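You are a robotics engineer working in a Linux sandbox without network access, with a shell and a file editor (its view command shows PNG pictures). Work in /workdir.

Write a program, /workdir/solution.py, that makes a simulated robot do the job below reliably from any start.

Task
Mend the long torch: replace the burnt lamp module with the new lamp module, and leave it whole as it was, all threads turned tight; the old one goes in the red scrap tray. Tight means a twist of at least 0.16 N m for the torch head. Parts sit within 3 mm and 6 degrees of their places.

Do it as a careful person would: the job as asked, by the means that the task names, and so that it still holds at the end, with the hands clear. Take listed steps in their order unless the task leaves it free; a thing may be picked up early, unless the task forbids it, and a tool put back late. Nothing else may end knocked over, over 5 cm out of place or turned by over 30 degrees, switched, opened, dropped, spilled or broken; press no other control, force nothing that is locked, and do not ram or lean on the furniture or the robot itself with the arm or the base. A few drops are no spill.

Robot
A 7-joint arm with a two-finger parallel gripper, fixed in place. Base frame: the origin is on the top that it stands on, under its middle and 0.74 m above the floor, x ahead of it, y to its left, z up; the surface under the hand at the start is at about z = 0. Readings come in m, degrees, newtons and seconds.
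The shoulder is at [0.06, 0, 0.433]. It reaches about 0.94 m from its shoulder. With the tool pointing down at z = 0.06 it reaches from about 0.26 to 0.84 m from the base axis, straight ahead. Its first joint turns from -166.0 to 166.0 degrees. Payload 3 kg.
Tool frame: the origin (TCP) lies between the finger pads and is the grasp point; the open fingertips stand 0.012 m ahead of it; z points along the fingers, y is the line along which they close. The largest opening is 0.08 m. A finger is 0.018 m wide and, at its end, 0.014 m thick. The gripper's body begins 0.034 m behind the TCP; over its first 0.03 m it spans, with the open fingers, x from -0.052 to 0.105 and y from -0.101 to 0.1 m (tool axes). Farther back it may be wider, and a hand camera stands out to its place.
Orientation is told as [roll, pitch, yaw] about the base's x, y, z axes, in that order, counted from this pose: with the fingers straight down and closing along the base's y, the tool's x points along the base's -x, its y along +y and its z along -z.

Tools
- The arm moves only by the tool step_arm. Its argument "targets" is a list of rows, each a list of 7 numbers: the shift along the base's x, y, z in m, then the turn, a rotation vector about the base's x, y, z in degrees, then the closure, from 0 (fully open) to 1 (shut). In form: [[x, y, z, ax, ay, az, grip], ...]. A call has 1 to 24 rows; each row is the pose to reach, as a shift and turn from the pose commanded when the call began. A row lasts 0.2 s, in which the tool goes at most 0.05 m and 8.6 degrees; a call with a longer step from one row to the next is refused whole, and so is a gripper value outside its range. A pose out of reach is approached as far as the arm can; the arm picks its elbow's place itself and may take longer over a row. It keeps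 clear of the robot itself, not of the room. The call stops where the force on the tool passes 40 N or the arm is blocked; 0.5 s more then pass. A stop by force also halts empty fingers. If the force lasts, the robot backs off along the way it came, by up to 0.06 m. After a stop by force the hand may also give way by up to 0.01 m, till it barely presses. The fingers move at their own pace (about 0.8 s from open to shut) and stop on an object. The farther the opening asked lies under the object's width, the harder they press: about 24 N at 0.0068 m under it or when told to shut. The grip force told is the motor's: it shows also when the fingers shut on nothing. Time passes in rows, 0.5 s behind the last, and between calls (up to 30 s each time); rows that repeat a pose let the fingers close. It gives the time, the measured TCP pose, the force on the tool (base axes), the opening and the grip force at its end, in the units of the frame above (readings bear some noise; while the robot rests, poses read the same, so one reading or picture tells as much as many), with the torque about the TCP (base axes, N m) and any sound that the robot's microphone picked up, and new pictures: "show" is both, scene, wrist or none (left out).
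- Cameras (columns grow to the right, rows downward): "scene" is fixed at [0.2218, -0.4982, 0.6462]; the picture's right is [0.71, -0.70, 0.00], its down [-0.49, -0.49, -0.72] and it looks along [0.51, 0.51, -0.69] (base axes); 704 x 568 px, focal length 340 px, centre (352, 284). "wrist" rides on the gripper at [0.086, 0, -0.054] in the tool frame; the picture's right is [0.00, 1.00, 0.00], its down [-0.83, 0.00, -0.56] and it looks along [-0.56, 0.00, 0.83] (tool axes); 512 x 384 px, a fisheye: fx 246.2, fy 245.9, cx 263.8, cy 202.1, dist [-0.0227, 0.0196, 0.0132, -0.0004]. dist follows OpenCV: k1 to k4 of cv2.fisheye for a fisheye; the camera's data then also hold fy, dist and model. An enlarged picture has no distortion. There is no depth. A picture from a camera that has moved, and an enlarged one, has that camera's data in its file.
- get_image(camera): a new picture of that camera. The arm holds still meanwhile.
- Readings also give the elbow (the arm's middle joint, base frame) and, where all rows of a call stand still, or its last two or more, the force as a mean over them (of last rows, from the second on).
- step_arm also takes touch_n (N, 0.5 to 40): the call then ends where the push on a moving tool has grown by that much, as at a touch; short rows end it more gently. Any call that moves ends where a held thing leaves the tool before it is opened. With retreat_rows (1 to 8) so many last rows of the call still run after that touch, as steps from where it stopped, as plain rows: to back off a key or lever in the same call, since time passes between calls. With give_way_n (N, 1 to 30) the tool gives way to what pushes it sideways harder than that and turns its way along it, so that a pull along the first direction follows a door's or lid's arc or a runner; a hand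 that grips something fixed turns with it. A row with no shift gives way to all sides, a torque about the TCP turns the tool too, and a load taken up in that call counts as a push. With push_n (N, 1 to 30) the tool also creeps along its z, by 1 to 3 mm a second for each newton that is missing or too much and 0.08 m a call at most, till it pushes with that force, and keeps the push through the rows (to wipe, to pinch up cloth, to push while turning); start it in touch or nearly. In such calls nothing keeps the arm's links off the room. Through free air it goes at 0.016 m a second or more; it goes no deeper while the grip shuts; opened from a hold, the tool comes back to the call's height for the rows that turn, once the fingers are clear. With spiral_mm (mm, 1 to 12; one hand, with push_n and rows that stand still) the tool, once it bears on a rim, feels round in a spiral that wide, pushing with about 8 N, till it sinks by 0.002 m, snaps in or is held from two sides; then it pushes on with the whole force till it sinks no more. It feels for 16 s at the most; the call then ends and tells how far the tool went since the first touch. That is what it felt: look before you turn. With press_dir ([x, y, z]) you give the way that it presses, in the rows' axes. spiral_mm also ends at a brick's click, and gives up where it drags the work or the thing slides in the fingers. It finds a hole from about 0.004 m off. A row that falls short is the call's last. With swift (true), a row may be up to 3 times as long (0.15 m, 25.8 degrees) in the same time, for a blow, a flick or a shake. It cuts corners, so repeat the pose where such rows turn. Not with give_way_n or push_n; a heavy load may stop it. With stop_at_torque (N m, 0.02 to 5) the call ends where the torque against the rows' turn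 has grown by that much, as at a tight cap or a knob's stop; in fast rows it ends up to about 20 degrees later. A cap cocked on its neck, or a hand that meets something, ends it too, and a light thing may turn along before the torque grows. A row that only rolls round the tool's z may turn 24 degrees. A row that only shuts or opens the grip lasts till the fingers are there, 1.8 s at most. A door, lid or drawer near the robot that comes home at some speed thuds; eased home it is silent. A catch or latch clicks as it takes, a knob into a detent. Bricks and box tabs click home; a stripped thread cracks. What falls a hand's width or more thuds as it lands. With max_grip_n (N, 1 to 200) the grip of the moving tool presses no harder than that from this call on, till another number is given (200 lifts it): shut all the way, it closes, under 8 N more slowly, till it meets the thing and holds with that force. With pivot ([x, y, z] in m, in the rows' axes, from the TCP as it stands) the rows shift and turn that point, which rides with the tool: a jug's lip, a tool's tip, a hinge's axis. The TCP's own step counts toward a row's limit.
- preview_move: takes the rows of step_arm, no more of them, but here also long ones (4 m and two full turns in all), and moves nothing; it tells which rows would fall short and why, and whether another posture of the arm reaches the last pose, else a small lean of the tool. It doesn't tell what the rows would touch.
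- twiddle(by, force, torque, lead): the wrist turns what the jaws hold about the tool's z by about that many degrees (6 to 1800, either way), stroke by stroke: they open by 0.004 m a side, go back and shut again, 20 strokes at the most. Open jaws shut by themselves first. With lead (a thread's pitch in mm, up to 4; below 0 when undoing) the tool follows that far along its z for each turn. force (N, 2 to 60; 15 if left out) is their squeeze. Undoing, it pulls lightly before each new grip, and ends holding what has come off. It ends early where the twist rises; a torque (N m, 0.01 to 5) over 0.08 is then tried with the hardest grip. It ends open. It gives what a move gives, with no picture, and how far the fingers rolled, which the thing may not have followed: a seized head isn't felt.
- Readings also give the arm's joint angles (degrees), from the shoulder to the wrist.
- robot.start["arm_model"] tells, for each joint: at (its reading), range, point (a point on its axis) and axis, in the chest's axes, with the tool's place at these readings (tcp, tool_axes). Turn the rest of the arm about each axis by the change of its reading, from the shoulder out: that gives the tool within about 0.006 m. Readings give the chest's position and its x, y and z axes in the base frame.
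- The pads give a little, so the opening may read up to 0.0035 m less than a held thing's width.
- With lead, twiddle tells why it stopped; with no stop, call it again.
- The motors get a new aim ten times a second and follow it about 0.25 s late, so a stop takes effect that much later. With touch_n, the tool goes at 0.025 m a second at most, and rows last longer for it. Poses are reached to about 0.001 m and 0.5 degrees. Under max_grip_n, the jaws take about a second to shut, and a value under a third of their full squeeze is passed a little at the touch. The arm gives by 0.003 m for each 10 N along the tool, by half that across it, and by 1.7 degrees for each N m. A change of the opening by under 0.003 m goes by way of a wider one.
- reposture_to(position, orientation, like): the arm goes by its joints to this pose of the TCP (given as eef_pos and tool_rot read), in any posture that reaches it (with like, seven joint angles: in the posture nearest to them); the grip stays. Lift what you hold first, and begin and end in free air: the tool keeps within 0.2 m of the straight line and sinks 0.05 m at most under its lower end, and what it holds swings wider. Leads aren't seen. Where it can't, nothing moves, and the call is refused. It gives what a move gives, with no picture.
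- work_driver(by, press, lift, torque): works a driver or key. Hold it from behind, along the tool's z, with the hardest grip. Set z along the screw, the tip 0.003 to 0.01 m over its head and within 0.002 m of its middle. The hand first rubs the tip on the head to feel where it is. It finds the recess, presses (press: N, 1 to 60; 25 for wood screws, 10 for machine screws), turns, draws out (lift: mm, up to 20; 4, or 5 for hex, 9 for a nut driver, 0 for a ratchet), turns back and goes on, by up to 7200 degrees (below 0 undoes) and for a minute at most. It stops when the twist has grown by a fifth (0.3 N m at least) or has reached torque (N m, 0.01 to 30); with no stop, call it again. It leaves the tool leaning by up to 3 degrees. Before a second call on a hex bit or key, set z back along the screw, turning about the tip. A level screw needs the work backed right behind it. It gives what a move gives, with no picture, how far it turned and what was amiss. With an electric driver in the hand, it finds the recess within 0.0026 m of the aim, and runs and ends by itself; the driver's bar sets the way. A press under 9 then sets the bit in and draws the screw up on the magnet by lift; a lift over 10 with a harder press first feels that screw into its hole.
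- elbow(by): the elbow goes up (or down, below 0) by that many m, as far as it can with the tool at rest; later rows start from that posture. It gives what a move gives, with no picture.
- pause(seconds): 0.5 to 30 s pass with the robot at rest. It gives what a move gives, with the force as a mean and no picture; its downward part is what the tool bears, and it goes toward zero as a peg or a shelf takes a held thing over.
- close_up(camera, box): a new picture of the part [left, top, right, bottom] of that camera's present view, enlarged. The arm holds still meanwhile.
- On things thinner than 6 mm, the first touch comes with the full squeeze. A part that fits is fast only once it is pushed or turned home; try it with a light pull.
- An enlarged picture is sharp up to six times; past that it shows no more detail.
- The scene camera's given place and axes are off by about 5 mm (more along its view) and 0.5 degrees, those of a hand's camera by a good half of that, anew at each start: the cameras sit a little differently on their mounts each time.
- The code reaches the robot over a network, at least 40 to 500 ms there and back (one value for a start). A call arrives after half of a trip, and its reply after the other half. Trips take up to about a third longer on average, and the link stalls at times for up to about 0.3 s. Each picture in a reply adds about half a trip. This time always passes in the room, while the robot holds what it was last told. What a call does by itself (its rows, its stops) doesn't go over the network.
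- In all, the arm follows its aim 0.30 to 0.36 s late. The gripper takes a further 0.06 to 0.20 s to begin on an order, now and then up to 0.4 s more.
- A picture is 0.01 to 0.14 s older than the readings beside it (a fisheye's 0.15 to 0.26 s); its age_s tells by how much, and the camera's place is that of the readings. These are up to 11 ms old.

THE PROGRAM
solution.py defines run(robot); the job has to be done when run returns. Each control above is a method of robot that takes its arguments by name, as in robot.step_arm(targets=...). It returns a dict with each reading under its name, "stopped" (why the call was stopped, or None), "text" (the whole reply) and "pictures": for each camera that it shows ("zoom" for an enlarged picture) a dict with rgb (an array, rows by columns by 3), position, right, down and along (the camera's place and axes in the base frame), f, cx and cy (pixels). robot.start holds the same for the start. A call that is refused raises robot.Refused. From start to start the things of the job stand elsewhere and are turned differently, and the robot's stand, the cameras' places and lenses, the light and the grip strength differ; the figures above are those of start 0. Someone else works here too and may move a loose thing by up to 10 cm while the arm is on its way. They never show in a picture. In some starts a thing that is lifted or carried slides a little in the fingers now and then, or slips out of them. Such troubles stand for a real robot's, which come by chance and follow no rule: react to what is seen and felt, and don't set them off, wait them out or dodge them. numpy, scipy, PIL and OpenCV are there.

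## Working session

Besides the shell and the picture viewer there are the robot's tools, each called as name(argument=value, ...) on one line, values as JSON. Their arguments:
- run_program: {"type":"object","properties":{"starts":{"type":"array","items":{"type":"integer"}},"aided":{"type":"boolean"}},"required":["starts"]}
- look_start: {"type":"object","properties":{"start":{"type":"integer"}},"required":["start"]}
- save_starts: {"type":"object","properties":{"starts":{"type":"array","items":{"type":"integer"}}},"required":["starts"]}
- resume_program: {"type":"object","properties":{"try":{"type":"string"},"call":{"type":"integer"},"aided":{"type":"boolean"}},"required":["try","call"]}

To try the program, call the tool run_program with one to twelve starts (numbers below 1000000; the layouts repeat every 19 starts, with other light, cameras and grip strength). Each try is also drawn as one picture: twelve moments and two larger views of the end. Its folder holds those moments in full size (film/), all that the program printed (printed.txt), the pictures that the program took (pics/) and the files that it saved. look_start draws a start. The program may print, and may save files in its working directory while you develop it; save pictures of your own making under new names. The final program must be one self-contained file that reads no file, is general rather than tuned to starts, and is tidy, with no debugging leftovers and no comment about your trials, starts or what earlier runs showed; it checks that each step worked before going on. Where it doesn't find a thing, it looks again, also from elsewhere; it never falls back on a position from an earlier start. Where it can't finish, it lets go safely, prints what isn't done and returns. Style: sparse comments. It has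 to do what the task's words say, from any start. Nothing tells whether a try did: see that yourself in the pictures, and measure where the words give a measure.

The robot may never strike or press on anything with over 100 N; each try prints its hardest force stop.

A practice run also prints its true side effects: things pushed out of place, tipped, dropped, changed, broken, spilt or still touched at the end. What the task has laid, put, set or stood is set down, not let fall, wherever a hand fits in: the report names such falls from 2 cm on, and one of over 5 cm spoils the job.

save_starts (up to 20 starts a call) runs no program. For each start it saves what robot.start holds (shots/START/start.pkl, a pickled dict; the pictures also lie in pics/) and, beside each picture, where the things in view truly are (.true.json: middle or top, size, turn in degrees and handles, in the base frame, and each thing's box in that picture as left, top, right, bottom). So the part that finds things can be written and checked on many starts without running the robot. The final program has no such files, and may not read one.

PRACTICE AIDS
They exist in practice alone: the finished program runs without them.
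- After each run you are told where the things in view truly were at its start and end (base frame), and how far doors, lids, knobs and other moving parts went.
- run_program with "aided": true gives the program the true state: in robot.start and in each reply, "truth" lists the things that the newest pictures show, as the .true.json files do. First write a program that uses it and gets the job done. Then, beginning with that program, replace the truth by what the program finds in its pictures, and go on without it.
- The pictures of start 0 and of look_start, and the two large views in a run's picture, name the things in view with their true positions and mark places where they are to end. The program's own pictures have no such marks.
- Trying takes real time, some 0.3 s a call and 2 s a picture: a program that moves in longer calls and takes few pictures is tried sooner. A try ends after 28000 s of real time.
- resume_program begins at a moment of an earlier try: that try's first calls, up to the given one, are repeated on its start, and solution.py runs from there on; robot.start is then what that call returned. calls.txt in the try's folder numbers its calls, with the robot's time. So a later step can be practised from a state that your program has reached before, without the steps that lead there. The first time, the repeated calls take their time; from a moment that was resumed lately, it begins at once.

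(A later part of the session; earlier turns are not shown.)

View /workdir/v/s.png

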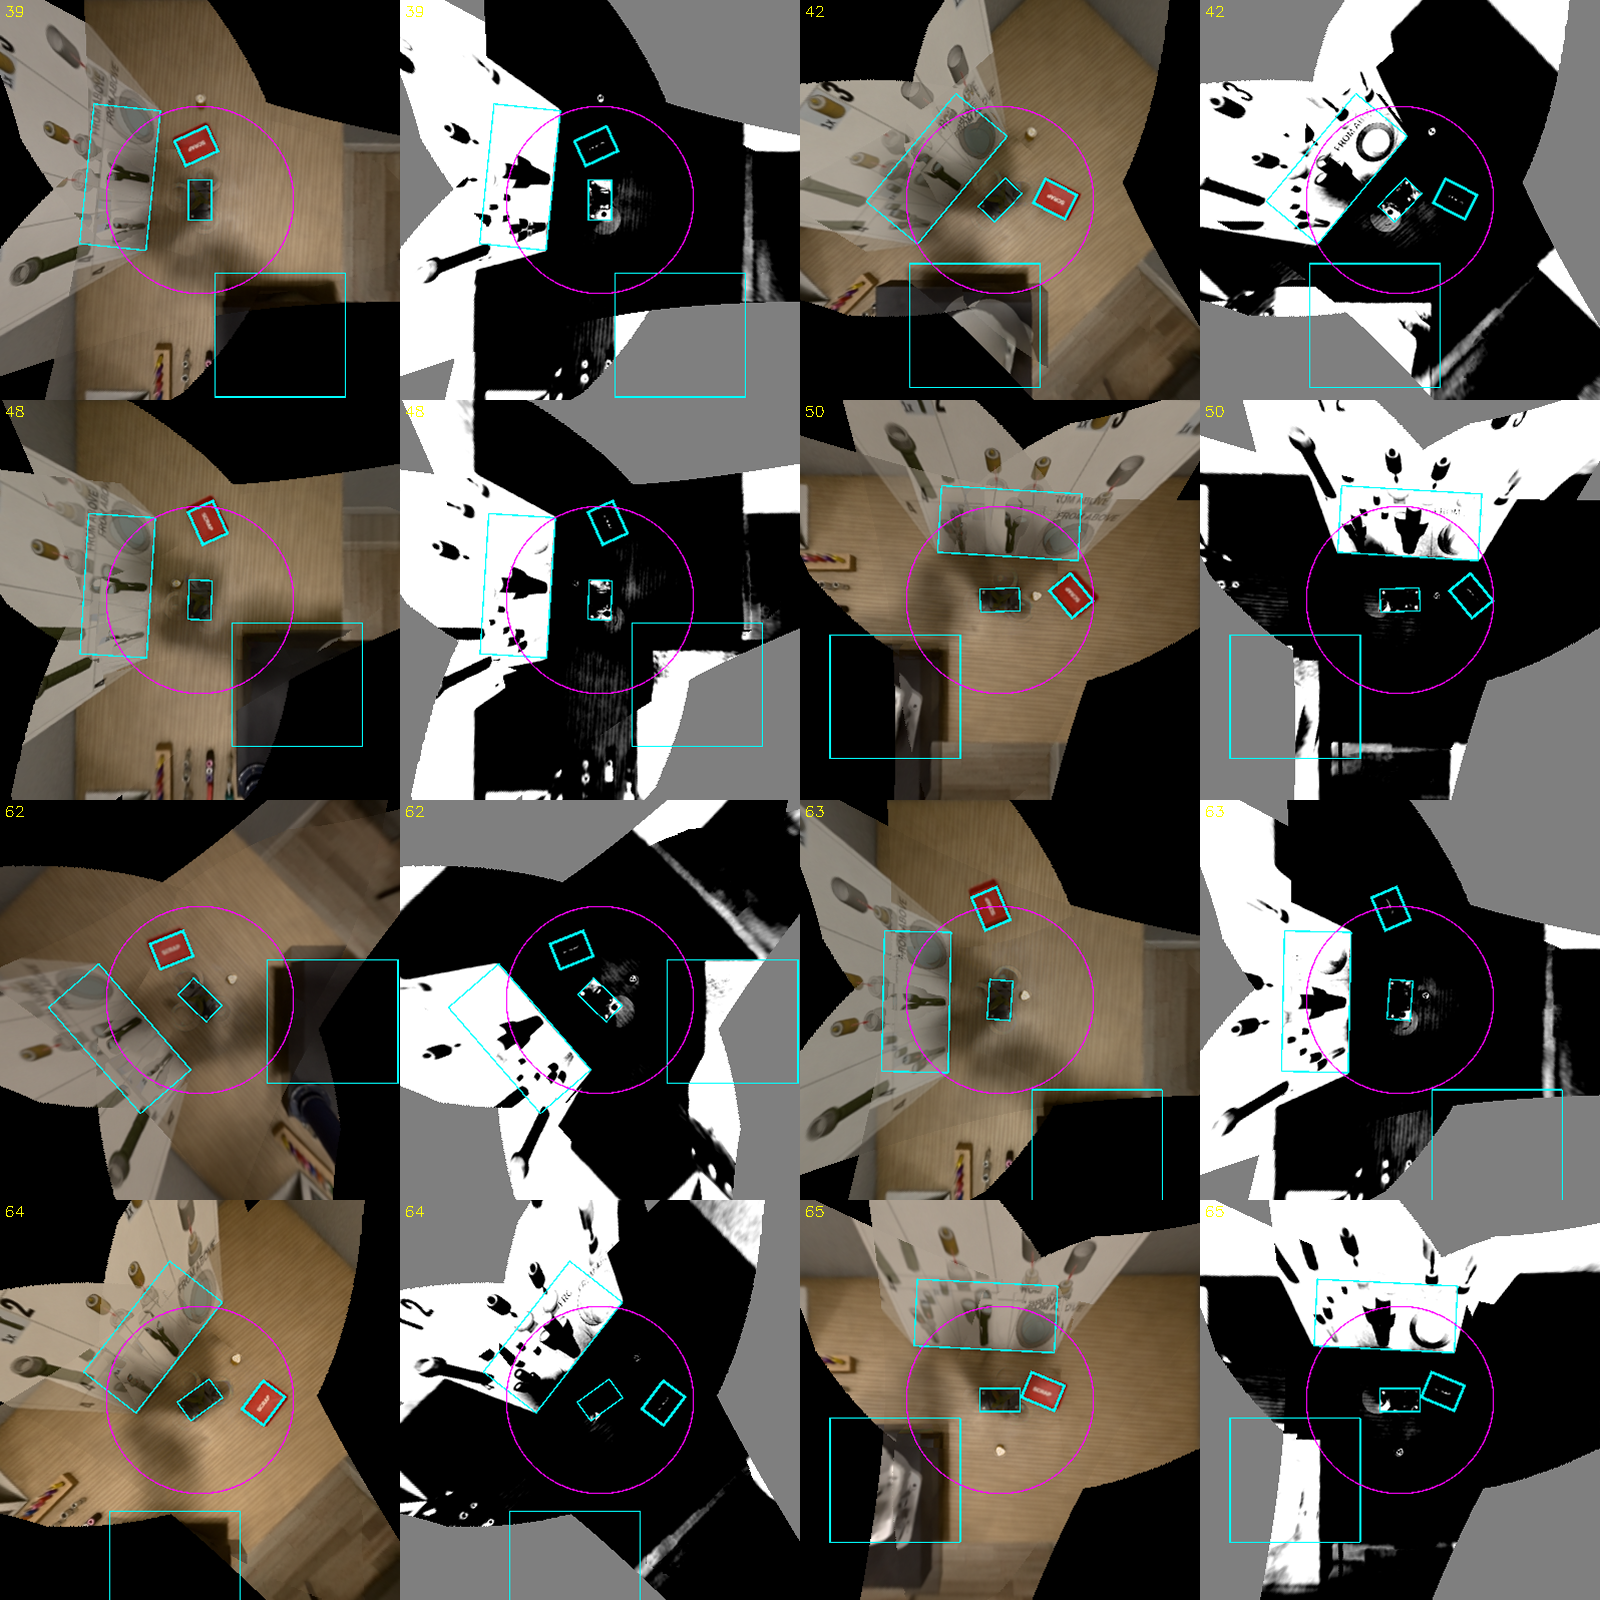

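```bash
cd /workdir/dev; wc -l *.py; cat build.sh; cat a_core.py
```

```text
   322 a_core.py
   332 b2_find.py
   161 b_view.py
    37 base.py
   121 c_aided.py
    25 cam.py
   651 d_job.py
     5 ed.py
  1417 final.py
    16 kin.py
    12 layouts.py
    13 mont.py
    23 sh2.py
    16 shots.py
    17 t_bare.py
    17 t_blob.py
    24 t_cal.py
    15 t_cal2.py
    19 t_col.py
    18 t_common.py
    12 t_e.py
    22 t_fit.py
    18 t_g.py
     9 t_look.py
    17 t_ly.py
    17 t_mc.py
    27 t_mo.py
    33 t_n.py
    16 t_p51.py
    21 t_pc.py
    20 t_plan.py
    29 t_prof.py
     7 t_rel.py
     7 t_surv.py
    12 t_torch.py
    15 t_w.py
    89 z_dev.py
  3632 total
#!/bin/bash
cd /workdir; cat dev/a_core.py dev/b_view.py dev/b2_find.py dev/d_job.py > dev/final.py
if [ "$1" = dev ]; then cat dev/final.py dev/z_dev.py > solution.py; [ -n "$2" ] && echo "FORCE.update($2)" >> solution.py; else cp dev/final.py solution.py; fi
cd /tmp && python3 -c "exec(open('/workdir/solution.py').read())" && wc -l /workdir/solution.py
"""Replaces the burnt lamp module of the long torch."""
import math
from dataclasses import dataclass, replace
from functools import cached_property

import cv2
import numpy as np
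from scipy.optimize import least_squares, minimize
from scipy.spatial.transform import Rotation

UP = np.array([0.0, 0.0, 1.0])
TOOL_DOWN = np.diag([-1.0, 1.0, -1.0])
MAX_GAP = 0.08

THREAD_PITCH = 0.0015
THREAD_TURN = 1090
TIGHT_TORQUE = 0.26
GOOD_FIT = 0.39
LOOKOUT = 0.33
TRAY_SIZE = (0.110, 0.085, 0.022)
TRAY_FLOOR = 0.004
LEAFLET_WIDTH, LEAFLET_RUN, LEAFLET_HEIGHT = 0.42, 0.145, 0.265


@dataclass(frozen=True)
class Part:
    """A cylinder whose foot is at seat in the torch. Its other heights count from its foot."""
    name: str
    radius: float
    height: float
    seat: float
    grasp: float
    rims: tuple  # heights of its two edges
    rings: tuple  # radius and height of other circles that show on it
    colour: str = None

    @property
    def plain(self):
        return replace(self, rings=())


NEW_LAMP = Part("new lamp module", 0.0128, 0.0228, 0.116, 0.0215, (0.0014, 0.0214),
                ((0.0115, 0.0223), (0.0035, 0.0247)), "olive")
OLD_LAMP = replace(NEW_LAMP, name="burnt lamp module", colour="dim")
REFLECTOR = Part("reflector", 0.0187, 0.028, 0.132, 0.017, (0.0006, 0.028), ((0.0175, 0.0282), (0.0142, 0.0)))
HEAD = Part("torch head", 0.0243, 0.055, 0.112, 0.036, (0.0007, 0.055), ((0.0174, 0.055), (0.0243, 0.049)), "olive")
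BEZEL = Part("bezel", 0.0242, 0.006, 0.161, 0.0, (0.0001, 0.006), ((0.0174, 0.006),))
NECK = Part("neck", 0.0194, 0.0115, 0.113, 0.0, (0.0115,), ((0.0141, 0.0115), (0.024, 0.0)))


@dataclass
class Pose:
    """Where a part is: its middle, and its axis from foot to top."""
    centre: np.ndarray
    axis: np.ndarray

    @property
    def tilt(self):
        return math.degrees(math.acos(np.clip(self.axis[2], -1, 1)))


class Failure(Exception):
    pass


def unit(v):
    return v / np.maximum(np.linalg.norm(v, axis=-1, keepdims=True), 1e-12)


def at(xy, z):
    return np.array([xy[0], xy[1], z])


def heading(degrees):
    return np.array([math.cos(math.radians(degrees)), math.sin(math.radians(degrees)), 0.0])


def bearing(v):
    return math.degrees(math.atan2(v[1], v[0]))


def wrap(degrees, middle=0.0):
    return (degrees - middle + 180) % 360 - 180 + middle


def extent(part, cosine):
    """Half of a part's size along a direction that has this cosine with its axis."""
    return part.height / 2 * abs(cosine) + part.radius * math.sqrt(max(0.0, 1 - cosine ** 2))


def rims(part, pose):
    side = unit(np.cross(pose.axis, [0.3, 0.9, 0.1]))
    angles = np.radians(np.arange(0, 360, 20))[:, None]
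    ring = part.radius * (np.cos(angles) * side + np.sin(angles) * np.cross(pose.axis, side))
    return np.vstack([pose.centre + ring + end * part.height * pose.axis for end in (-0.5, 0.5)])


def tool_axes(yaw, lean=0.0):
    """The tool pointing down; a positive lean raises its camera side."""
    return Rotation.from_euler("yz", [lean, yaw], degrees=True).as_matrix() @ TOOL_DOWN


# ---------------------------------------------------------------- room for the hand

def box_points(low, high, step=0.011):
    axes = [np.linspace(a, b, math.ceil(abs(b - a) / step) + 1) for a, b in zip(low, high)]
    points = np.stack(np.meshgrid(*axes), -1).reshape(-1, 3)
    return points[(np.isclose(points, low) | np.isclose(points, high)).any(1)]


HAND_POINTS = np.vstack([box_points(*corners) for corners in (
    ((-0.022, -0.102, -0.060), (0.022, 0.102, -0.034)),
    ((-0.027, -0.102, -0.085), (0.027, 0.102, -0.060)),
    ((-0.031, -0.102, -0.115), (0.031, 0.102, -0.085)),
    ((-0.052, -0.016, -0.083), (-0.027, 0.016, -0.044)),
    ((0.030, -0.008, -0.100), (0.055, 0.008, -0.078)),
    ((0.055, -0.008, -0.088), (0.078, 0.008, -0.068)),
    ((0.076, -0.016, -0.082), (0.108, 0.016, -0.048)),
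    ((-0.044, -0.030, -0.165), (0.044, 0.030, -0.110)),
    ((-0.035, -0.093, -0.150), (0.035, 0.044, -0.110)))])


def finger_points(gap):
    finger = np.vstack([box_points((-0.009, gap / 2, -0.012), (0.009, gap / 2 + 0.015, 0.012)),
                        box_points((-0.010, gap / 2 + 0.01, -0.034), (0.010, gap / 2 + 0.027, -0.012))])
    return np.vstack([finger, finger * [1, -1, 1]])


def local(points, xy, angle):
    d, along = points[..., :2] - xy[:2], heading(angle)
    return d @ along[:2], d @ [-along[1], along[0]], points[..., 2]


def outside(*excesses):
    excess = np.stack(excesses)
    return np.linalg.norm(np.maximum(excess, 0), axis=0) + np.minimum(excess.max(0), 0)


def cylinder(pose, radius, height):
    def distance(p):
        along = (p - pose.centre) @ pose.axis
        across = np.linalg.norm(p - pose.centre - along[..., None] * pose.axis, axis=-1)
        return outside(across - radius, abs(along) - height / 2)
    return distance


def column(xy, radius, bottom, top):
    return cylinder(Pose(at(xy, (bottom + top) / 2), UP), radius, top - bottom)


def block(xy, angle, length, width, top):
    def distance(p):
        u, v, z = local(p, xy, angle)
        return outside(abs(u) - length / 2, abs(v) - width / 2, z - top)
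    return distance


def tray_walls(xy, angle):
    def distance(p):
        u, v, z = local(p, xy, angle)
        rim = outside(abs(u) - TRAY_SIZE[0] / 2, abs(v) - TRAY_SIZE[1] / 2)
        return outside(abs(rim + 0.002) - 0.002, z - TRAY_SIZE[2])
    return distance


def leaflet_wedge(xy, angle):
    def distance(p):
        u, v, z = local(p, xy, angle)
        face = (z * LEAFLET_RUN - v * LEAFLET_HEIGHT) / math.hypot(LEAFLET_RUN, LEAFLET_HEIGHT)
        return outside(abs(u) - LEAFLET_WIDTH / 2, np.maximum.reduce([face, z - LEAFLET_HEIGHT, v - 0.2]))
    return distance


ROBOT_STAND = block(np.array([-0.02, 0.03]), 0, 0.37, 0.39, 0.1)


def clearance(points, obstacles):
    return min(float(distance(points).min()) for distance in obstacles)


# ---------------------------------------------------------------- the arm

class Kinematics:
    def __init__(self, start):
        model = start["arm_model"]
        chest, axes = np.array(start["chest position"]), np.array(start["chest axes"])
        self.zero = np.array(model["at"])
        self.limits = np.array(model["range"])
        self.points = chest + np.array(model["point"]) @ axes
        self.axes = unit(np.array(model["axis"]) @ axes)
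        self.tcp = chest + np.array(model["tcp"]) @ axes
        self.tool = (np.array(model["tool_axes"]) @ axes).T
        self.shoulder = self.points[0]

    def forward(self, q):
        turn, shift, points, axes = np.eye(3), np.zeros(3), [], []
        for point, axis, angle in zip(self.points, self.axes, np.radians(q - self.zero)):
            points.append(turn @ point + shift)
            axes.append(turn @ axis)
            step = cv2.Rodrigues(axes[-1] * angle)[0]
            turn, shift = step @ turn, step @ (shift - points[-1]) + points[-1]
        return turn @ self.tcp + shift, turn @ self.tool, np.array(points), np.array(axes)

    def solve(self, position, axes, seed=None):
        """Joint angles for a pose, elbow up unless a seed says otherwise; None if out of reach."""
        if seed is None:
            swing = bearing(position - self.shoulder)
            yaw = bearing(axes[:, 1]) - 90
            seed = [swing, 15, 0, 135, 0, 30, wrap(swing - yaw, self.limits[6].mean())]
        q = np.array(seed, float)
        for _ in range(40):
            tcp, tool, points, joints = self.forward(q)
            error = np.r_[position - tcp, Rotation.from_matrix(axes @ tool.T).as_rotvec()]
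            if np.linalg.norm(error) < 2e-4:
                inside = (q > self.limits[:, 0] + 2) & (q < self.limits[:, 1] - 2)
                return q if inside.all() else None
            jacobian = np.hstack([np.cross(joints, tcp - points), joints]).T
            step = np.degrees(jacobian.T @ np.linalg.solve(jacobian @ jacobian.T + 1e-4 * np.eye(6), error))
            q += step / max(1.0, abs(step).max() / 15)
        return None

    def wrist_clearance(self, q, obstacles):
        tcp, tool, points, _ = self.forward(q)
        centres = np.vstack([np.linspace(points[3], points[4], 6), tcp - 0.21 * tool[:, 2]])
        return min(clearance(centres, obstacles), centres[:, 2].min()) - 0.07


class Arm:
    """Moves the tool, keeping track of the commanded pose."""

    def __init__(self, robot):
        self.robot = robot
        self.kinematics = Kinematics(robot.start)
        self.closure = 0.0
        self.read(robot.start)
        self.aim, self.aim_axes = self.position, self.axes

    def read(self, reply):
        self.stopped = reply.get("stopped")
        self.position = np.array(reply["eef_pos"])
        self.axes = Rotation.from_euler("xyz", reply["tool_rot"], degrees=True).as_matrix() @ TOOL_DOWN
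        self.joints = np.array(reply["joint angles"])
        self.gap = reply["finger_gap"]

    def rows(self, shifts, turns, **options):
        """Runs rows; tells whether they all ran."""
        targets = [[*map(float, shift), *map(float, turn), self.closure] for shift, turn in zip(shifts, turns)]
        reply = self.robot.step_arm(targets=targets, **options)
        self.read(reply)
        if self.stopped or "out of reach" in reply["text"] or "push_n" in options:
            self.aim, self.aim_axes = self.position, self.axes
            return False
        self.aim = self.aim + shifts[-1]
        self.aim_axes = Rotation.from_rotvec(turns[-1], degrees=True).as_matrix() @ self.aim_axes
        return True

    def stay(self, count, **options):
        return self.rows(np.zeros((count, 3)), np.zeros((count, 3)), **options)

    def line(self, position, axes=None, step=0.025, settle=1, **options):
        axes = self.aim_axes if axes is None else axes
        while True:
            shift = position - self.aim
            turn = Rotation.from_matrix(axes @ self.aim_axes.T).as_rotvec(degrees=True)
            count = max(1, math.ceil(max(np.linalg.norm(shift) / step, np.linalg.norm(turn) / 6)))
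            shares = np.minimum(np.arange(1, count + settle + 1)[:24] / count, 1)[:, None]
            if not self.rows(shares * shift, shares * turn, **options):
                return False
            if shares[-1, 0] == 1:
                return True

    def exactly(self, position, axes):
        """Goes to a pose and takes out what the arm falls short of it."""
        if not self.line(position, axes, step=0.015, settle=3):
            return False
        for _ in range(2):
            error = position - self.position
            if np.linalg.norm(error[:2]) < 0.0004:
                break
            self.line(self.aim + np.clip(error, -0.002, 0.002), settle=2)
        return True

    def repose(self, position, axes, joints):
        angles = Rotation.from_matrix(axes @ TOOL_DOWN).as_euler("xyz", degrees=True)
        try:
            self.read(self.robot.reposture_to(position=position.tolist(), orientation=angles.tolist(),
                                              like=joints.tolist()))
        except self.robot.Refused:
            self.stopped = None
            return False
        arrived = not self.stopped and np.linalg.norm(self.position - position) < 0.005
        self.aim, self.aim_axes = (position, axes) if arrived else (self.position, self.axes)
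        return arrived

    def roll(self, degrees, rise=0.0, pace=12, **options):
        """Turns about the vertical; tells whether the turn was completed."""
        count = math.ceil(abs(degrees) / pace)
        for first in range(0, count, 24):
            shares = np.arange(1, min(24, count - first) + 1)[:, None] / count
            if not self.rows(shares * UP * rise, shares * UP * degrees, **options):
                return False
        return True

    def open(self, gap):
        self.closure = max(0.0, 1 - gap / MAX_GAP)
        self.stay(1)

    def shut(self, force):
        self.closure = 1.0
        self.stay(1, max_grip_n=force)

    def pause(self, seconds):
        reply = self.robot.pause(seconds=seconds)
        self.read(reply)
        return reply

    def load(self):
        reply = self.pause(1.0)
        return -reply.get("mean force", reply["contact_force"])[2]

    def twist(self):
        return float(np.mean([self.pause(0.5)["wrist_torque"][2] for _ in range(3)]))
```

```bash
cd /workdir/dev; cat b_view.py; cat z_dev.py
```

```text
# ---------------------------------------------------------------- pictures

class View:
    """A picture with its camera; the hand camera is placed by the tool's pose and its mount."""

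    def __init__(self, picture, tool=None, mount=None):
        self.picture, self.tool, self.maps = picture, tool, {}
        self.rgb = picture["rgb"].astype(np.float32)
        if tool is None:
            self.origin = np.array(picture["position"])
            self.axes = np.array([picture[key] for key in ("right", "down", "along")]).T
        else:
            self.place(mount)

    def place(self, mount):
        position, axes = self.tool
        self.origin = position + axes @ mount[:3]
        self.axes = axes @ Rotation.from_rotvec(mount[3:]).as_matrix()

    def project(self, points):
        x, y, z = np.moveaxis(((points - self.origin) @ self.axes).astype(np.float32), -1, 0)
        camera = self.picture
        if "dist" in camera:
            off_axis = np.hypot(x, y) + 1e-9
            angle = np.minimum(np.arctan2(off_axis, z), 1.5)
            scale = angle * np.polyval([*camera["dist"][::-1], 1], angle ** 2) / off_axis
        else:
            scale = 1 / np.maximum(z, 1e-3)
        return np.stack([camera["cx"] + camera["f"] * scale * x,
                         camera["cy"] + camera.get("fy", camera["f"]) * scale * y], -1).astype(np.float32)

    def sample(self, image, pixels, beyond=0.0):
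        """An image's values at rows of pixels."""
        return cv2.remap(image, pixels, None, cv2.INTER_LINEAR, borderValue=(beyond,) * 4)

    def edges(self, spread):
        """Sharp edges, as vectors at twice their angle, nearly free of the light's strength."""
        if spread not in self.maps:
            image = blur(np.log(self.rgb + 14), 1.0)
            dx, dy = cv2.Sobel(image, -1, 1, 0, scale=1 / 8), cv2.Sobel(image, -1, 0, 1, scale=1 / 8)
            strength = np.sqrt((dx * dx + dy * dy).sum(2)) + 1e-6
            field = np.stack([(dy * dy - dx * dx).sum(2), -2 * (dx * dy).sum(2)], -1) / strength[..., None] ** 2
            field *= np.tanh(0.6 * strength / (blur(strength, 4) + 0.02))[..., None]
            self.maps[spread] = blur(field, spread) * math.hypot(1, spread / 1.6)
        return self.maps[spread]

    def follows(self, points, tangents, spread):
        """How well the picture's edges run along curves: up to 1 at each point."""
        pixels = self.project(points)
        x, y = np.moveaxis(unit(self.project(points + 0.0005 * tangents) - pixels), -1, 0)
        field = self.sample(self.edges(spread), pixels)
        return field[..., 0] * (x * x - y * y) + field[..., 1] * 2 * x * y

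    @cached_property
    def colours(self):
        """Maps from 0 to 1 of a few kinds of colour, judged against the table's wood."""
        red, green, blue = np.moveaxis(np.log(blur(self.rgb, 0.7) + 6), -1, 0)
        warmth = red - blue
        wooden = (red - green > 0.08) & (red - green < 0.4) & (warmth > 0.28) & (warmth < 0.9) & (green > 3.5)
        wood_warmth, wood_light = (np.median(warmth[wooden]), np.median(green[wooden])) if wooden.any() else (0.45, 4.6)
        dim, grey = ramp(wood_light - green, 0.45, 0.8), ramp(wood_warmth - warmth, 0.06, 0.18)
        maps = {"olive": ramp(2 * green - red - blue, 0.22, 0.45),
                "dim": dim,
                "dark": dim * ramp(-warmth, -0.8, -0.6),
                "red": ramp(red - green - np.maximum(green - blue, 0.1), 0.15, 0.4),
                "grey": grey,
                "pale": grey * ramp(green - wood_light, -0.8, -0.5)}
        for image in maps.values():
            image[self.hidden()] = np.nan
        return maps

    def colour(self, name, points):
        """A kind of colour at rows of points; not a number where they are not in the picture."""
        return self.sample(self.colours[name], self.project(points), np.nan)

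    def sees(self, point, obstacles=()):
        ray = point + np.arange(0.03, 0.3, 0.01)[:, None] * unit(self.origin - point)
        return np.isfinite(self.colour("red", point[None, None])).all() and all(d(ray).min() > 0 for d in obstacles)

    def hidden(self):
        """The pixels that show the hand, or nothing."""
        camera, mask = self.picture, np.zeros(self.rgb.shape[:2], bool)
        if "dist" in camera:
            rows, columns = np.indices(mask.shape)
            mask |= np.hypot(columns - camera["cx"], rows - camera["cy"]) > 1.04 * camera["f"]
        if self.tool is not None:
            position, axes = self.tool
            mask[max(0, int(self.project(position + axes @ [0.009, 0, 0.014])[1])):] = True
        return mask

    def pixels_per_metre(self, point):
        return self.picture["f"] / np.linalg.norm(point - self.origin)

    def spread(self, tolerance, point):
        return max(0.7, round(tolerance * self.pixels_per_metre(point) * 2) / 2)


def blur(image, sigma):
    return cv2.GaussianBlur(image, (0, 0), sigma)


def grid(*ranges):
    return np.stack(np.meshgrid(*ranges, indexing="ij"), -1).reshape(-1, len(ranges))


def scores(score, candidates):
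    return np.concatenate([score(candidates[i:i + 2000]) for i in range(0, len(candidates), 2000)])


def climb(score, start, steps, halvings=4):
    """Walks uphill from a start; gives the place reached and its score."""
    moves = grid(*[(0, -1, 1)] * len(steps))
    moves = moves[abs(moves).sum(1) <= (3 if len(steps) <= 3 else 2)] * steps
    for _ in range(60):
        values = score(start + moves)
        start = start + moves[values.argmax()]
        if values.argmax() == 0:
            moves, halvings = moves / 2, halvings - 1
            if halvings < 0:
                break
    return start, float(values.max())


def contour(part, centres, axes, eye, count):
    """Points, tangents and weights of the lines that an eye sees on a part, for many poses at once."""
    sight = eye - centres
    above = (sight * axes).sum(-1, keepdims=True)
    toward = sight - above * axes
    distance = np.linalg.norm(toward, axis=-1, keepdims=True)
    toward, axes = unit(toward)[:, None], axes[:, None]
    aside, shares = np.cross(axes, toward), (np.arange(count) + 0.5) / count * 2 - 1
    limb = np.arccos(np.minimum(part.radius / distance, 1))
    points, tangents, weights = [], [], []

    def add(radius, height, angle, weight, straight=False):
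        cos, sin = np.cos(angle)[..., None], np.sin(angle)[..., None]
        points.append(centres[:, None] + radius * (cos * toward + sin * aside) + height * axes)
        tangents.append(np.broadcast_to(axes if straight else cos * aside - sin * toward, points[-1].shape))
        weights.append(np.broadcast_to(weight, points[-1].shape[:2]))

    for radius, height in [*((part.radius, height) for height in part.rims), *part.rings]:
        height -= part.height / 2
        faces_eye = (abs(height) > part.height / 2 - 0.002) & (above * np.sign(height) > abs(height) + 0.05 * distance)
        arc = np.where(faces_eye, np.pi, limb)
        add(radius, height, arc * shares, arc * radius * (faces_eye | (radius > 0.98 * part.radius)))
    for side in (-1, 1):
        add(part.radius, shares[::2, None] * part.height / 2, side * limb,
            part.height * distance / np.hypot(distance, above), straight=True)
    return np.hstack(points), np.hstack(tangents), np.hstack(weights)


def likeness(part, views, centres, axes, tolerance):
    """How well a part's lines lie on edges, within about a tolerance in metres."""
    total = 0
    for view in views:
        spread = view.spread(tolerance, centres.mean(0))
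        points, tangents, weights = contour(part, centres, axes, view.origin, 24 if spread > 2 else 60)
        total += (view.follows(points, tangents, spread) * weights).sum(1) / weights.sum(1)
    return total / len(views)


# ---- development wrapper
import os, pickle, time, traceback
NAMES = {HEAD: 'torch head', REFLECTOR: 'reflector', OLD_LAMP: 'burnt lamp module', NEW_LAMP: 'lamp module', NECK: 'long torch body', BEZEL: 'torch head'}
_log = open('log.txt', 'w'); _state = dict(true={}, time=0, shots=[], job=None, fresh=[])
def log(*a): print(f"{_state['time']:.0f}s", *a, file=_log, flush=True)
def _mm(v): return (np.asarray(v) * 1000).round(1).tolist()
def _true(part):
    t = _state['true'].get(NAMES[part])
    return 'true ?' if not t else f"true {t['centre']} tilt {t.get('tilt')} yaw {t.get('yaw')}" + ('' if NAMES[part] in _state['fresh'] else ' STALE')
def _pose(p): return None if p is None else f"{_mm(p.centre)} tilt {p.tilt:.0f} dir {bearing(p.axis):.0f}"

class Spy:
    def __init__(self, robot): self._r = robot; self.start = robot.start; self.Refused = robot.Refused; self.learn(robot.start)
    def learn(self, r):
        _state['time'] = r.get('time', _state['time'])
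        if r.get('truth') is not None and r.get('pictures'):
            _state['fresh'] = [t['name'] for t in r['truth']]
            for t in r['truth']: _state['true'][t['name']] = t
    def __getattr__(self, name):
        def call(**k):
            try: r = getattr(self._r, name)(**k)
            except self.Refused as e: log('REFUSED', name, e); raise
            self.learn(r)
            if r.get('stopped') and 'push on' not in r['stopped']: log('   stop:', r['stopped'][:90], r.get('contact_force'))
            if r.get('sound') or 'thud' in r.get('text', '') or 'crack' in r.get('text', ''): log('   sound:', r.get('sound'), r['text'][-120:].replace('\n', ' '))
            return r
        return call

def _wrap(owner, name, after=None, before=None):
    get = owner.get if isinstance(owner, dict) else lambda n: getattr(owner, n)
    f = get(name)
    def g(*a, **k):
        if before: before(*a, **k)
        r = f(*a, **k)
        if after: after(r, *a, **k)
        return r
    owner.__setitem__(name, g) if isinstance(owner, dict) else setattr(owner, name, g)

def _keep(v, eyes, *a):
    tag = [f.name for f in traceback.extract_stack() if f.name not in ('g', '_keep', 'zoom', 'wide', '<lambda>', '<genexpr>', 'look_round')][-1]
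    p = dict(v.picture); p['rgb'] = cv2.imencode('.png', p['rgb'], [cv2.IMWRITE_PNG_COMPRESSION, 1])[1]
    _state['shots'].append(dict(tag=tag, picture=p, tool=v.tool, mount=eyes.mount, true=dict(_state['true']), fresh=_state['fresh'], time=_state['time'], args=[np.asarray(x) for x in a]))
def _n(): return f"#{len(_state['shots']) - 1}"
G = globals()
_wrap(Eyes, 'wide', _keep); _wrap(Eyes, 'zoom', _keep)
_wrap(G, 'fit_nearby', lambda r, part, *a: log('  nearby', _n(), part.name, _pose(r[0]), f'q {r[1]:.2f}', _true(part)))
_wrap(G, 'fit_free', lambda r, part, views, *a: log('    free', _n(), len(views), _pose(r[0]), f'q {r[1]:.2f}'))
_wrap(G, 'end_marks', lambda r, part, views, pose: log(f'    marks {r:.2f}', _pose(pose)))
_wrap(Job, 'inspect', lambda r, j, part, *a: log('  inspected', r, _pose(j.places.get(part)), _true(part)))
_wrap(G, 'fit_bezel', lambda r, *a: log('  bezel', _n(), _pose(r[0]), f'q {r[1]:.2f}'))
_wrap(G, 'fit_held', lambda r, part, view, pose: log('  held', _n(), part.name, 'moved', _mm((r[0].centre - pose.centre) @ view.tool[1]), _pose(r[0]), f'q {r[1]:.2f}', _true(part)))
_wrap(G, 'has_colour', lambda r, part, *a: r or log('  WRONG COLOUR', part.name))
_wrap(G, 'find_tray', lambda r, *a: log('  tray', _n(), _mm(r[0][0]), f'{r[0][1]:.0f} q {r[1]:.2f}', _state['true'].get('scrap tray', {}).get('top')))
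_wrap(G, 'find_leaflet', lambda r, *a: log('  leaflet', _mm(r[0][0]), f'{r[0][1]:.0f} q {r[1]:.2f}'))
_wrap(G, 'guesses', lambda r, part, *a: log('  guesses', _n(), [_mm(p) for p in r[:3]], _true(part)))
_wrap(Job, 'search', lambda r, j, part, near: log('FOUND', part.name, _pose(j.places[part]), _true(part)), lambda j, part, near: log('SEARCH', part.name, _mm(near)))
_wrap(Job, 'grasp', lambda r, j, part, pose: log('grasp', part.name, f'turn {wrap(r[0].yaw - j.radial(pose.centre), 45):.0f} lean {r[0].lean} slanted {r[0].slanted} gap {r[1]:.3f}'))
_wrap(Job, 'close_on', lambda r, j, part, pose: (r and part is HEAD) or log('close', part.name, r, j.arm.gap))
_wrap(Job, 'set_down', lambda r, j, way, xy, floor: log('set down', r, _mm(xy), f'lean {way.lean:.0f}'))
_wrap(Job, 'touch', lambda r, j, p, *a, **k: r and log('  touched', _mm(j.arm.position - p)))
_wrap(Job, 'put_on_torch', lambda r, j, below: log('put on', below.name, r))
_wrap(Job, 'calibrate', lambda r, j, *a: log('torch', _mm(j.torch), _true(HEAD)))
_wrap(Arm, 'twist', lambda r, a: log(f'  twist {r:.2f}'))
_wrap(Arm, 'load', lambda r, a: log(f'  load {r:.1f}'))
_wrap(TableMap, 'bare', lambda r, t, xy, radius: r or log('  NOT BARE', _mm(xy)))

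FORCE = {}
_travel = Job.travel
def _travel_dropping(job, way, distance=0.0):
    todo = _state['force']
    if job.held and todo and todo[0][0] is job.held and (todo[0][1] == 'out') == (np.linalg.norm(job.arm.aim[:2] - job.torch) < 0.03):
        _, _, share, lean = todo.pop(0)
        _travel(job, way, distance); arm = job.arm; home = job.torch if np.linalg.norm(way.point[:2] - job.torch) > 0.04 else _state['from']
        arm.line(at(arm.aim, 0.2)); xy = arm.aim[:2] + share * (home - arm.aim[:2])
        arm.line(at(xy, 0.2), tool_axes(way.yaw, lean)); log('FORCED DROP', job.held.name, _mm(xy))
        arm.open(0.08); arm.line(arm.aim, tool_axes(way.yaw)); job.way_out = UP; arm.shut(40)
        raise Dropped
    _state['from'] = way.point[:2]
    _travel(job, way, distance)
Job.travel = _travel_dropping

_run = run
def run(robot):
    number = int(os.getcwd().split('start')[-1].split('_')[0]); _state['force'] = list(FORCE.get(number, []))
    try: _run(Spy(robot))
    except Exception: log(traceback.format_exc()); print(traceback.format_exc()[-600:])
    finally: pickle.dump(_state['shots'], open('shots.pkl', 'wb')); log('cpu', round(time.process_time()))
```

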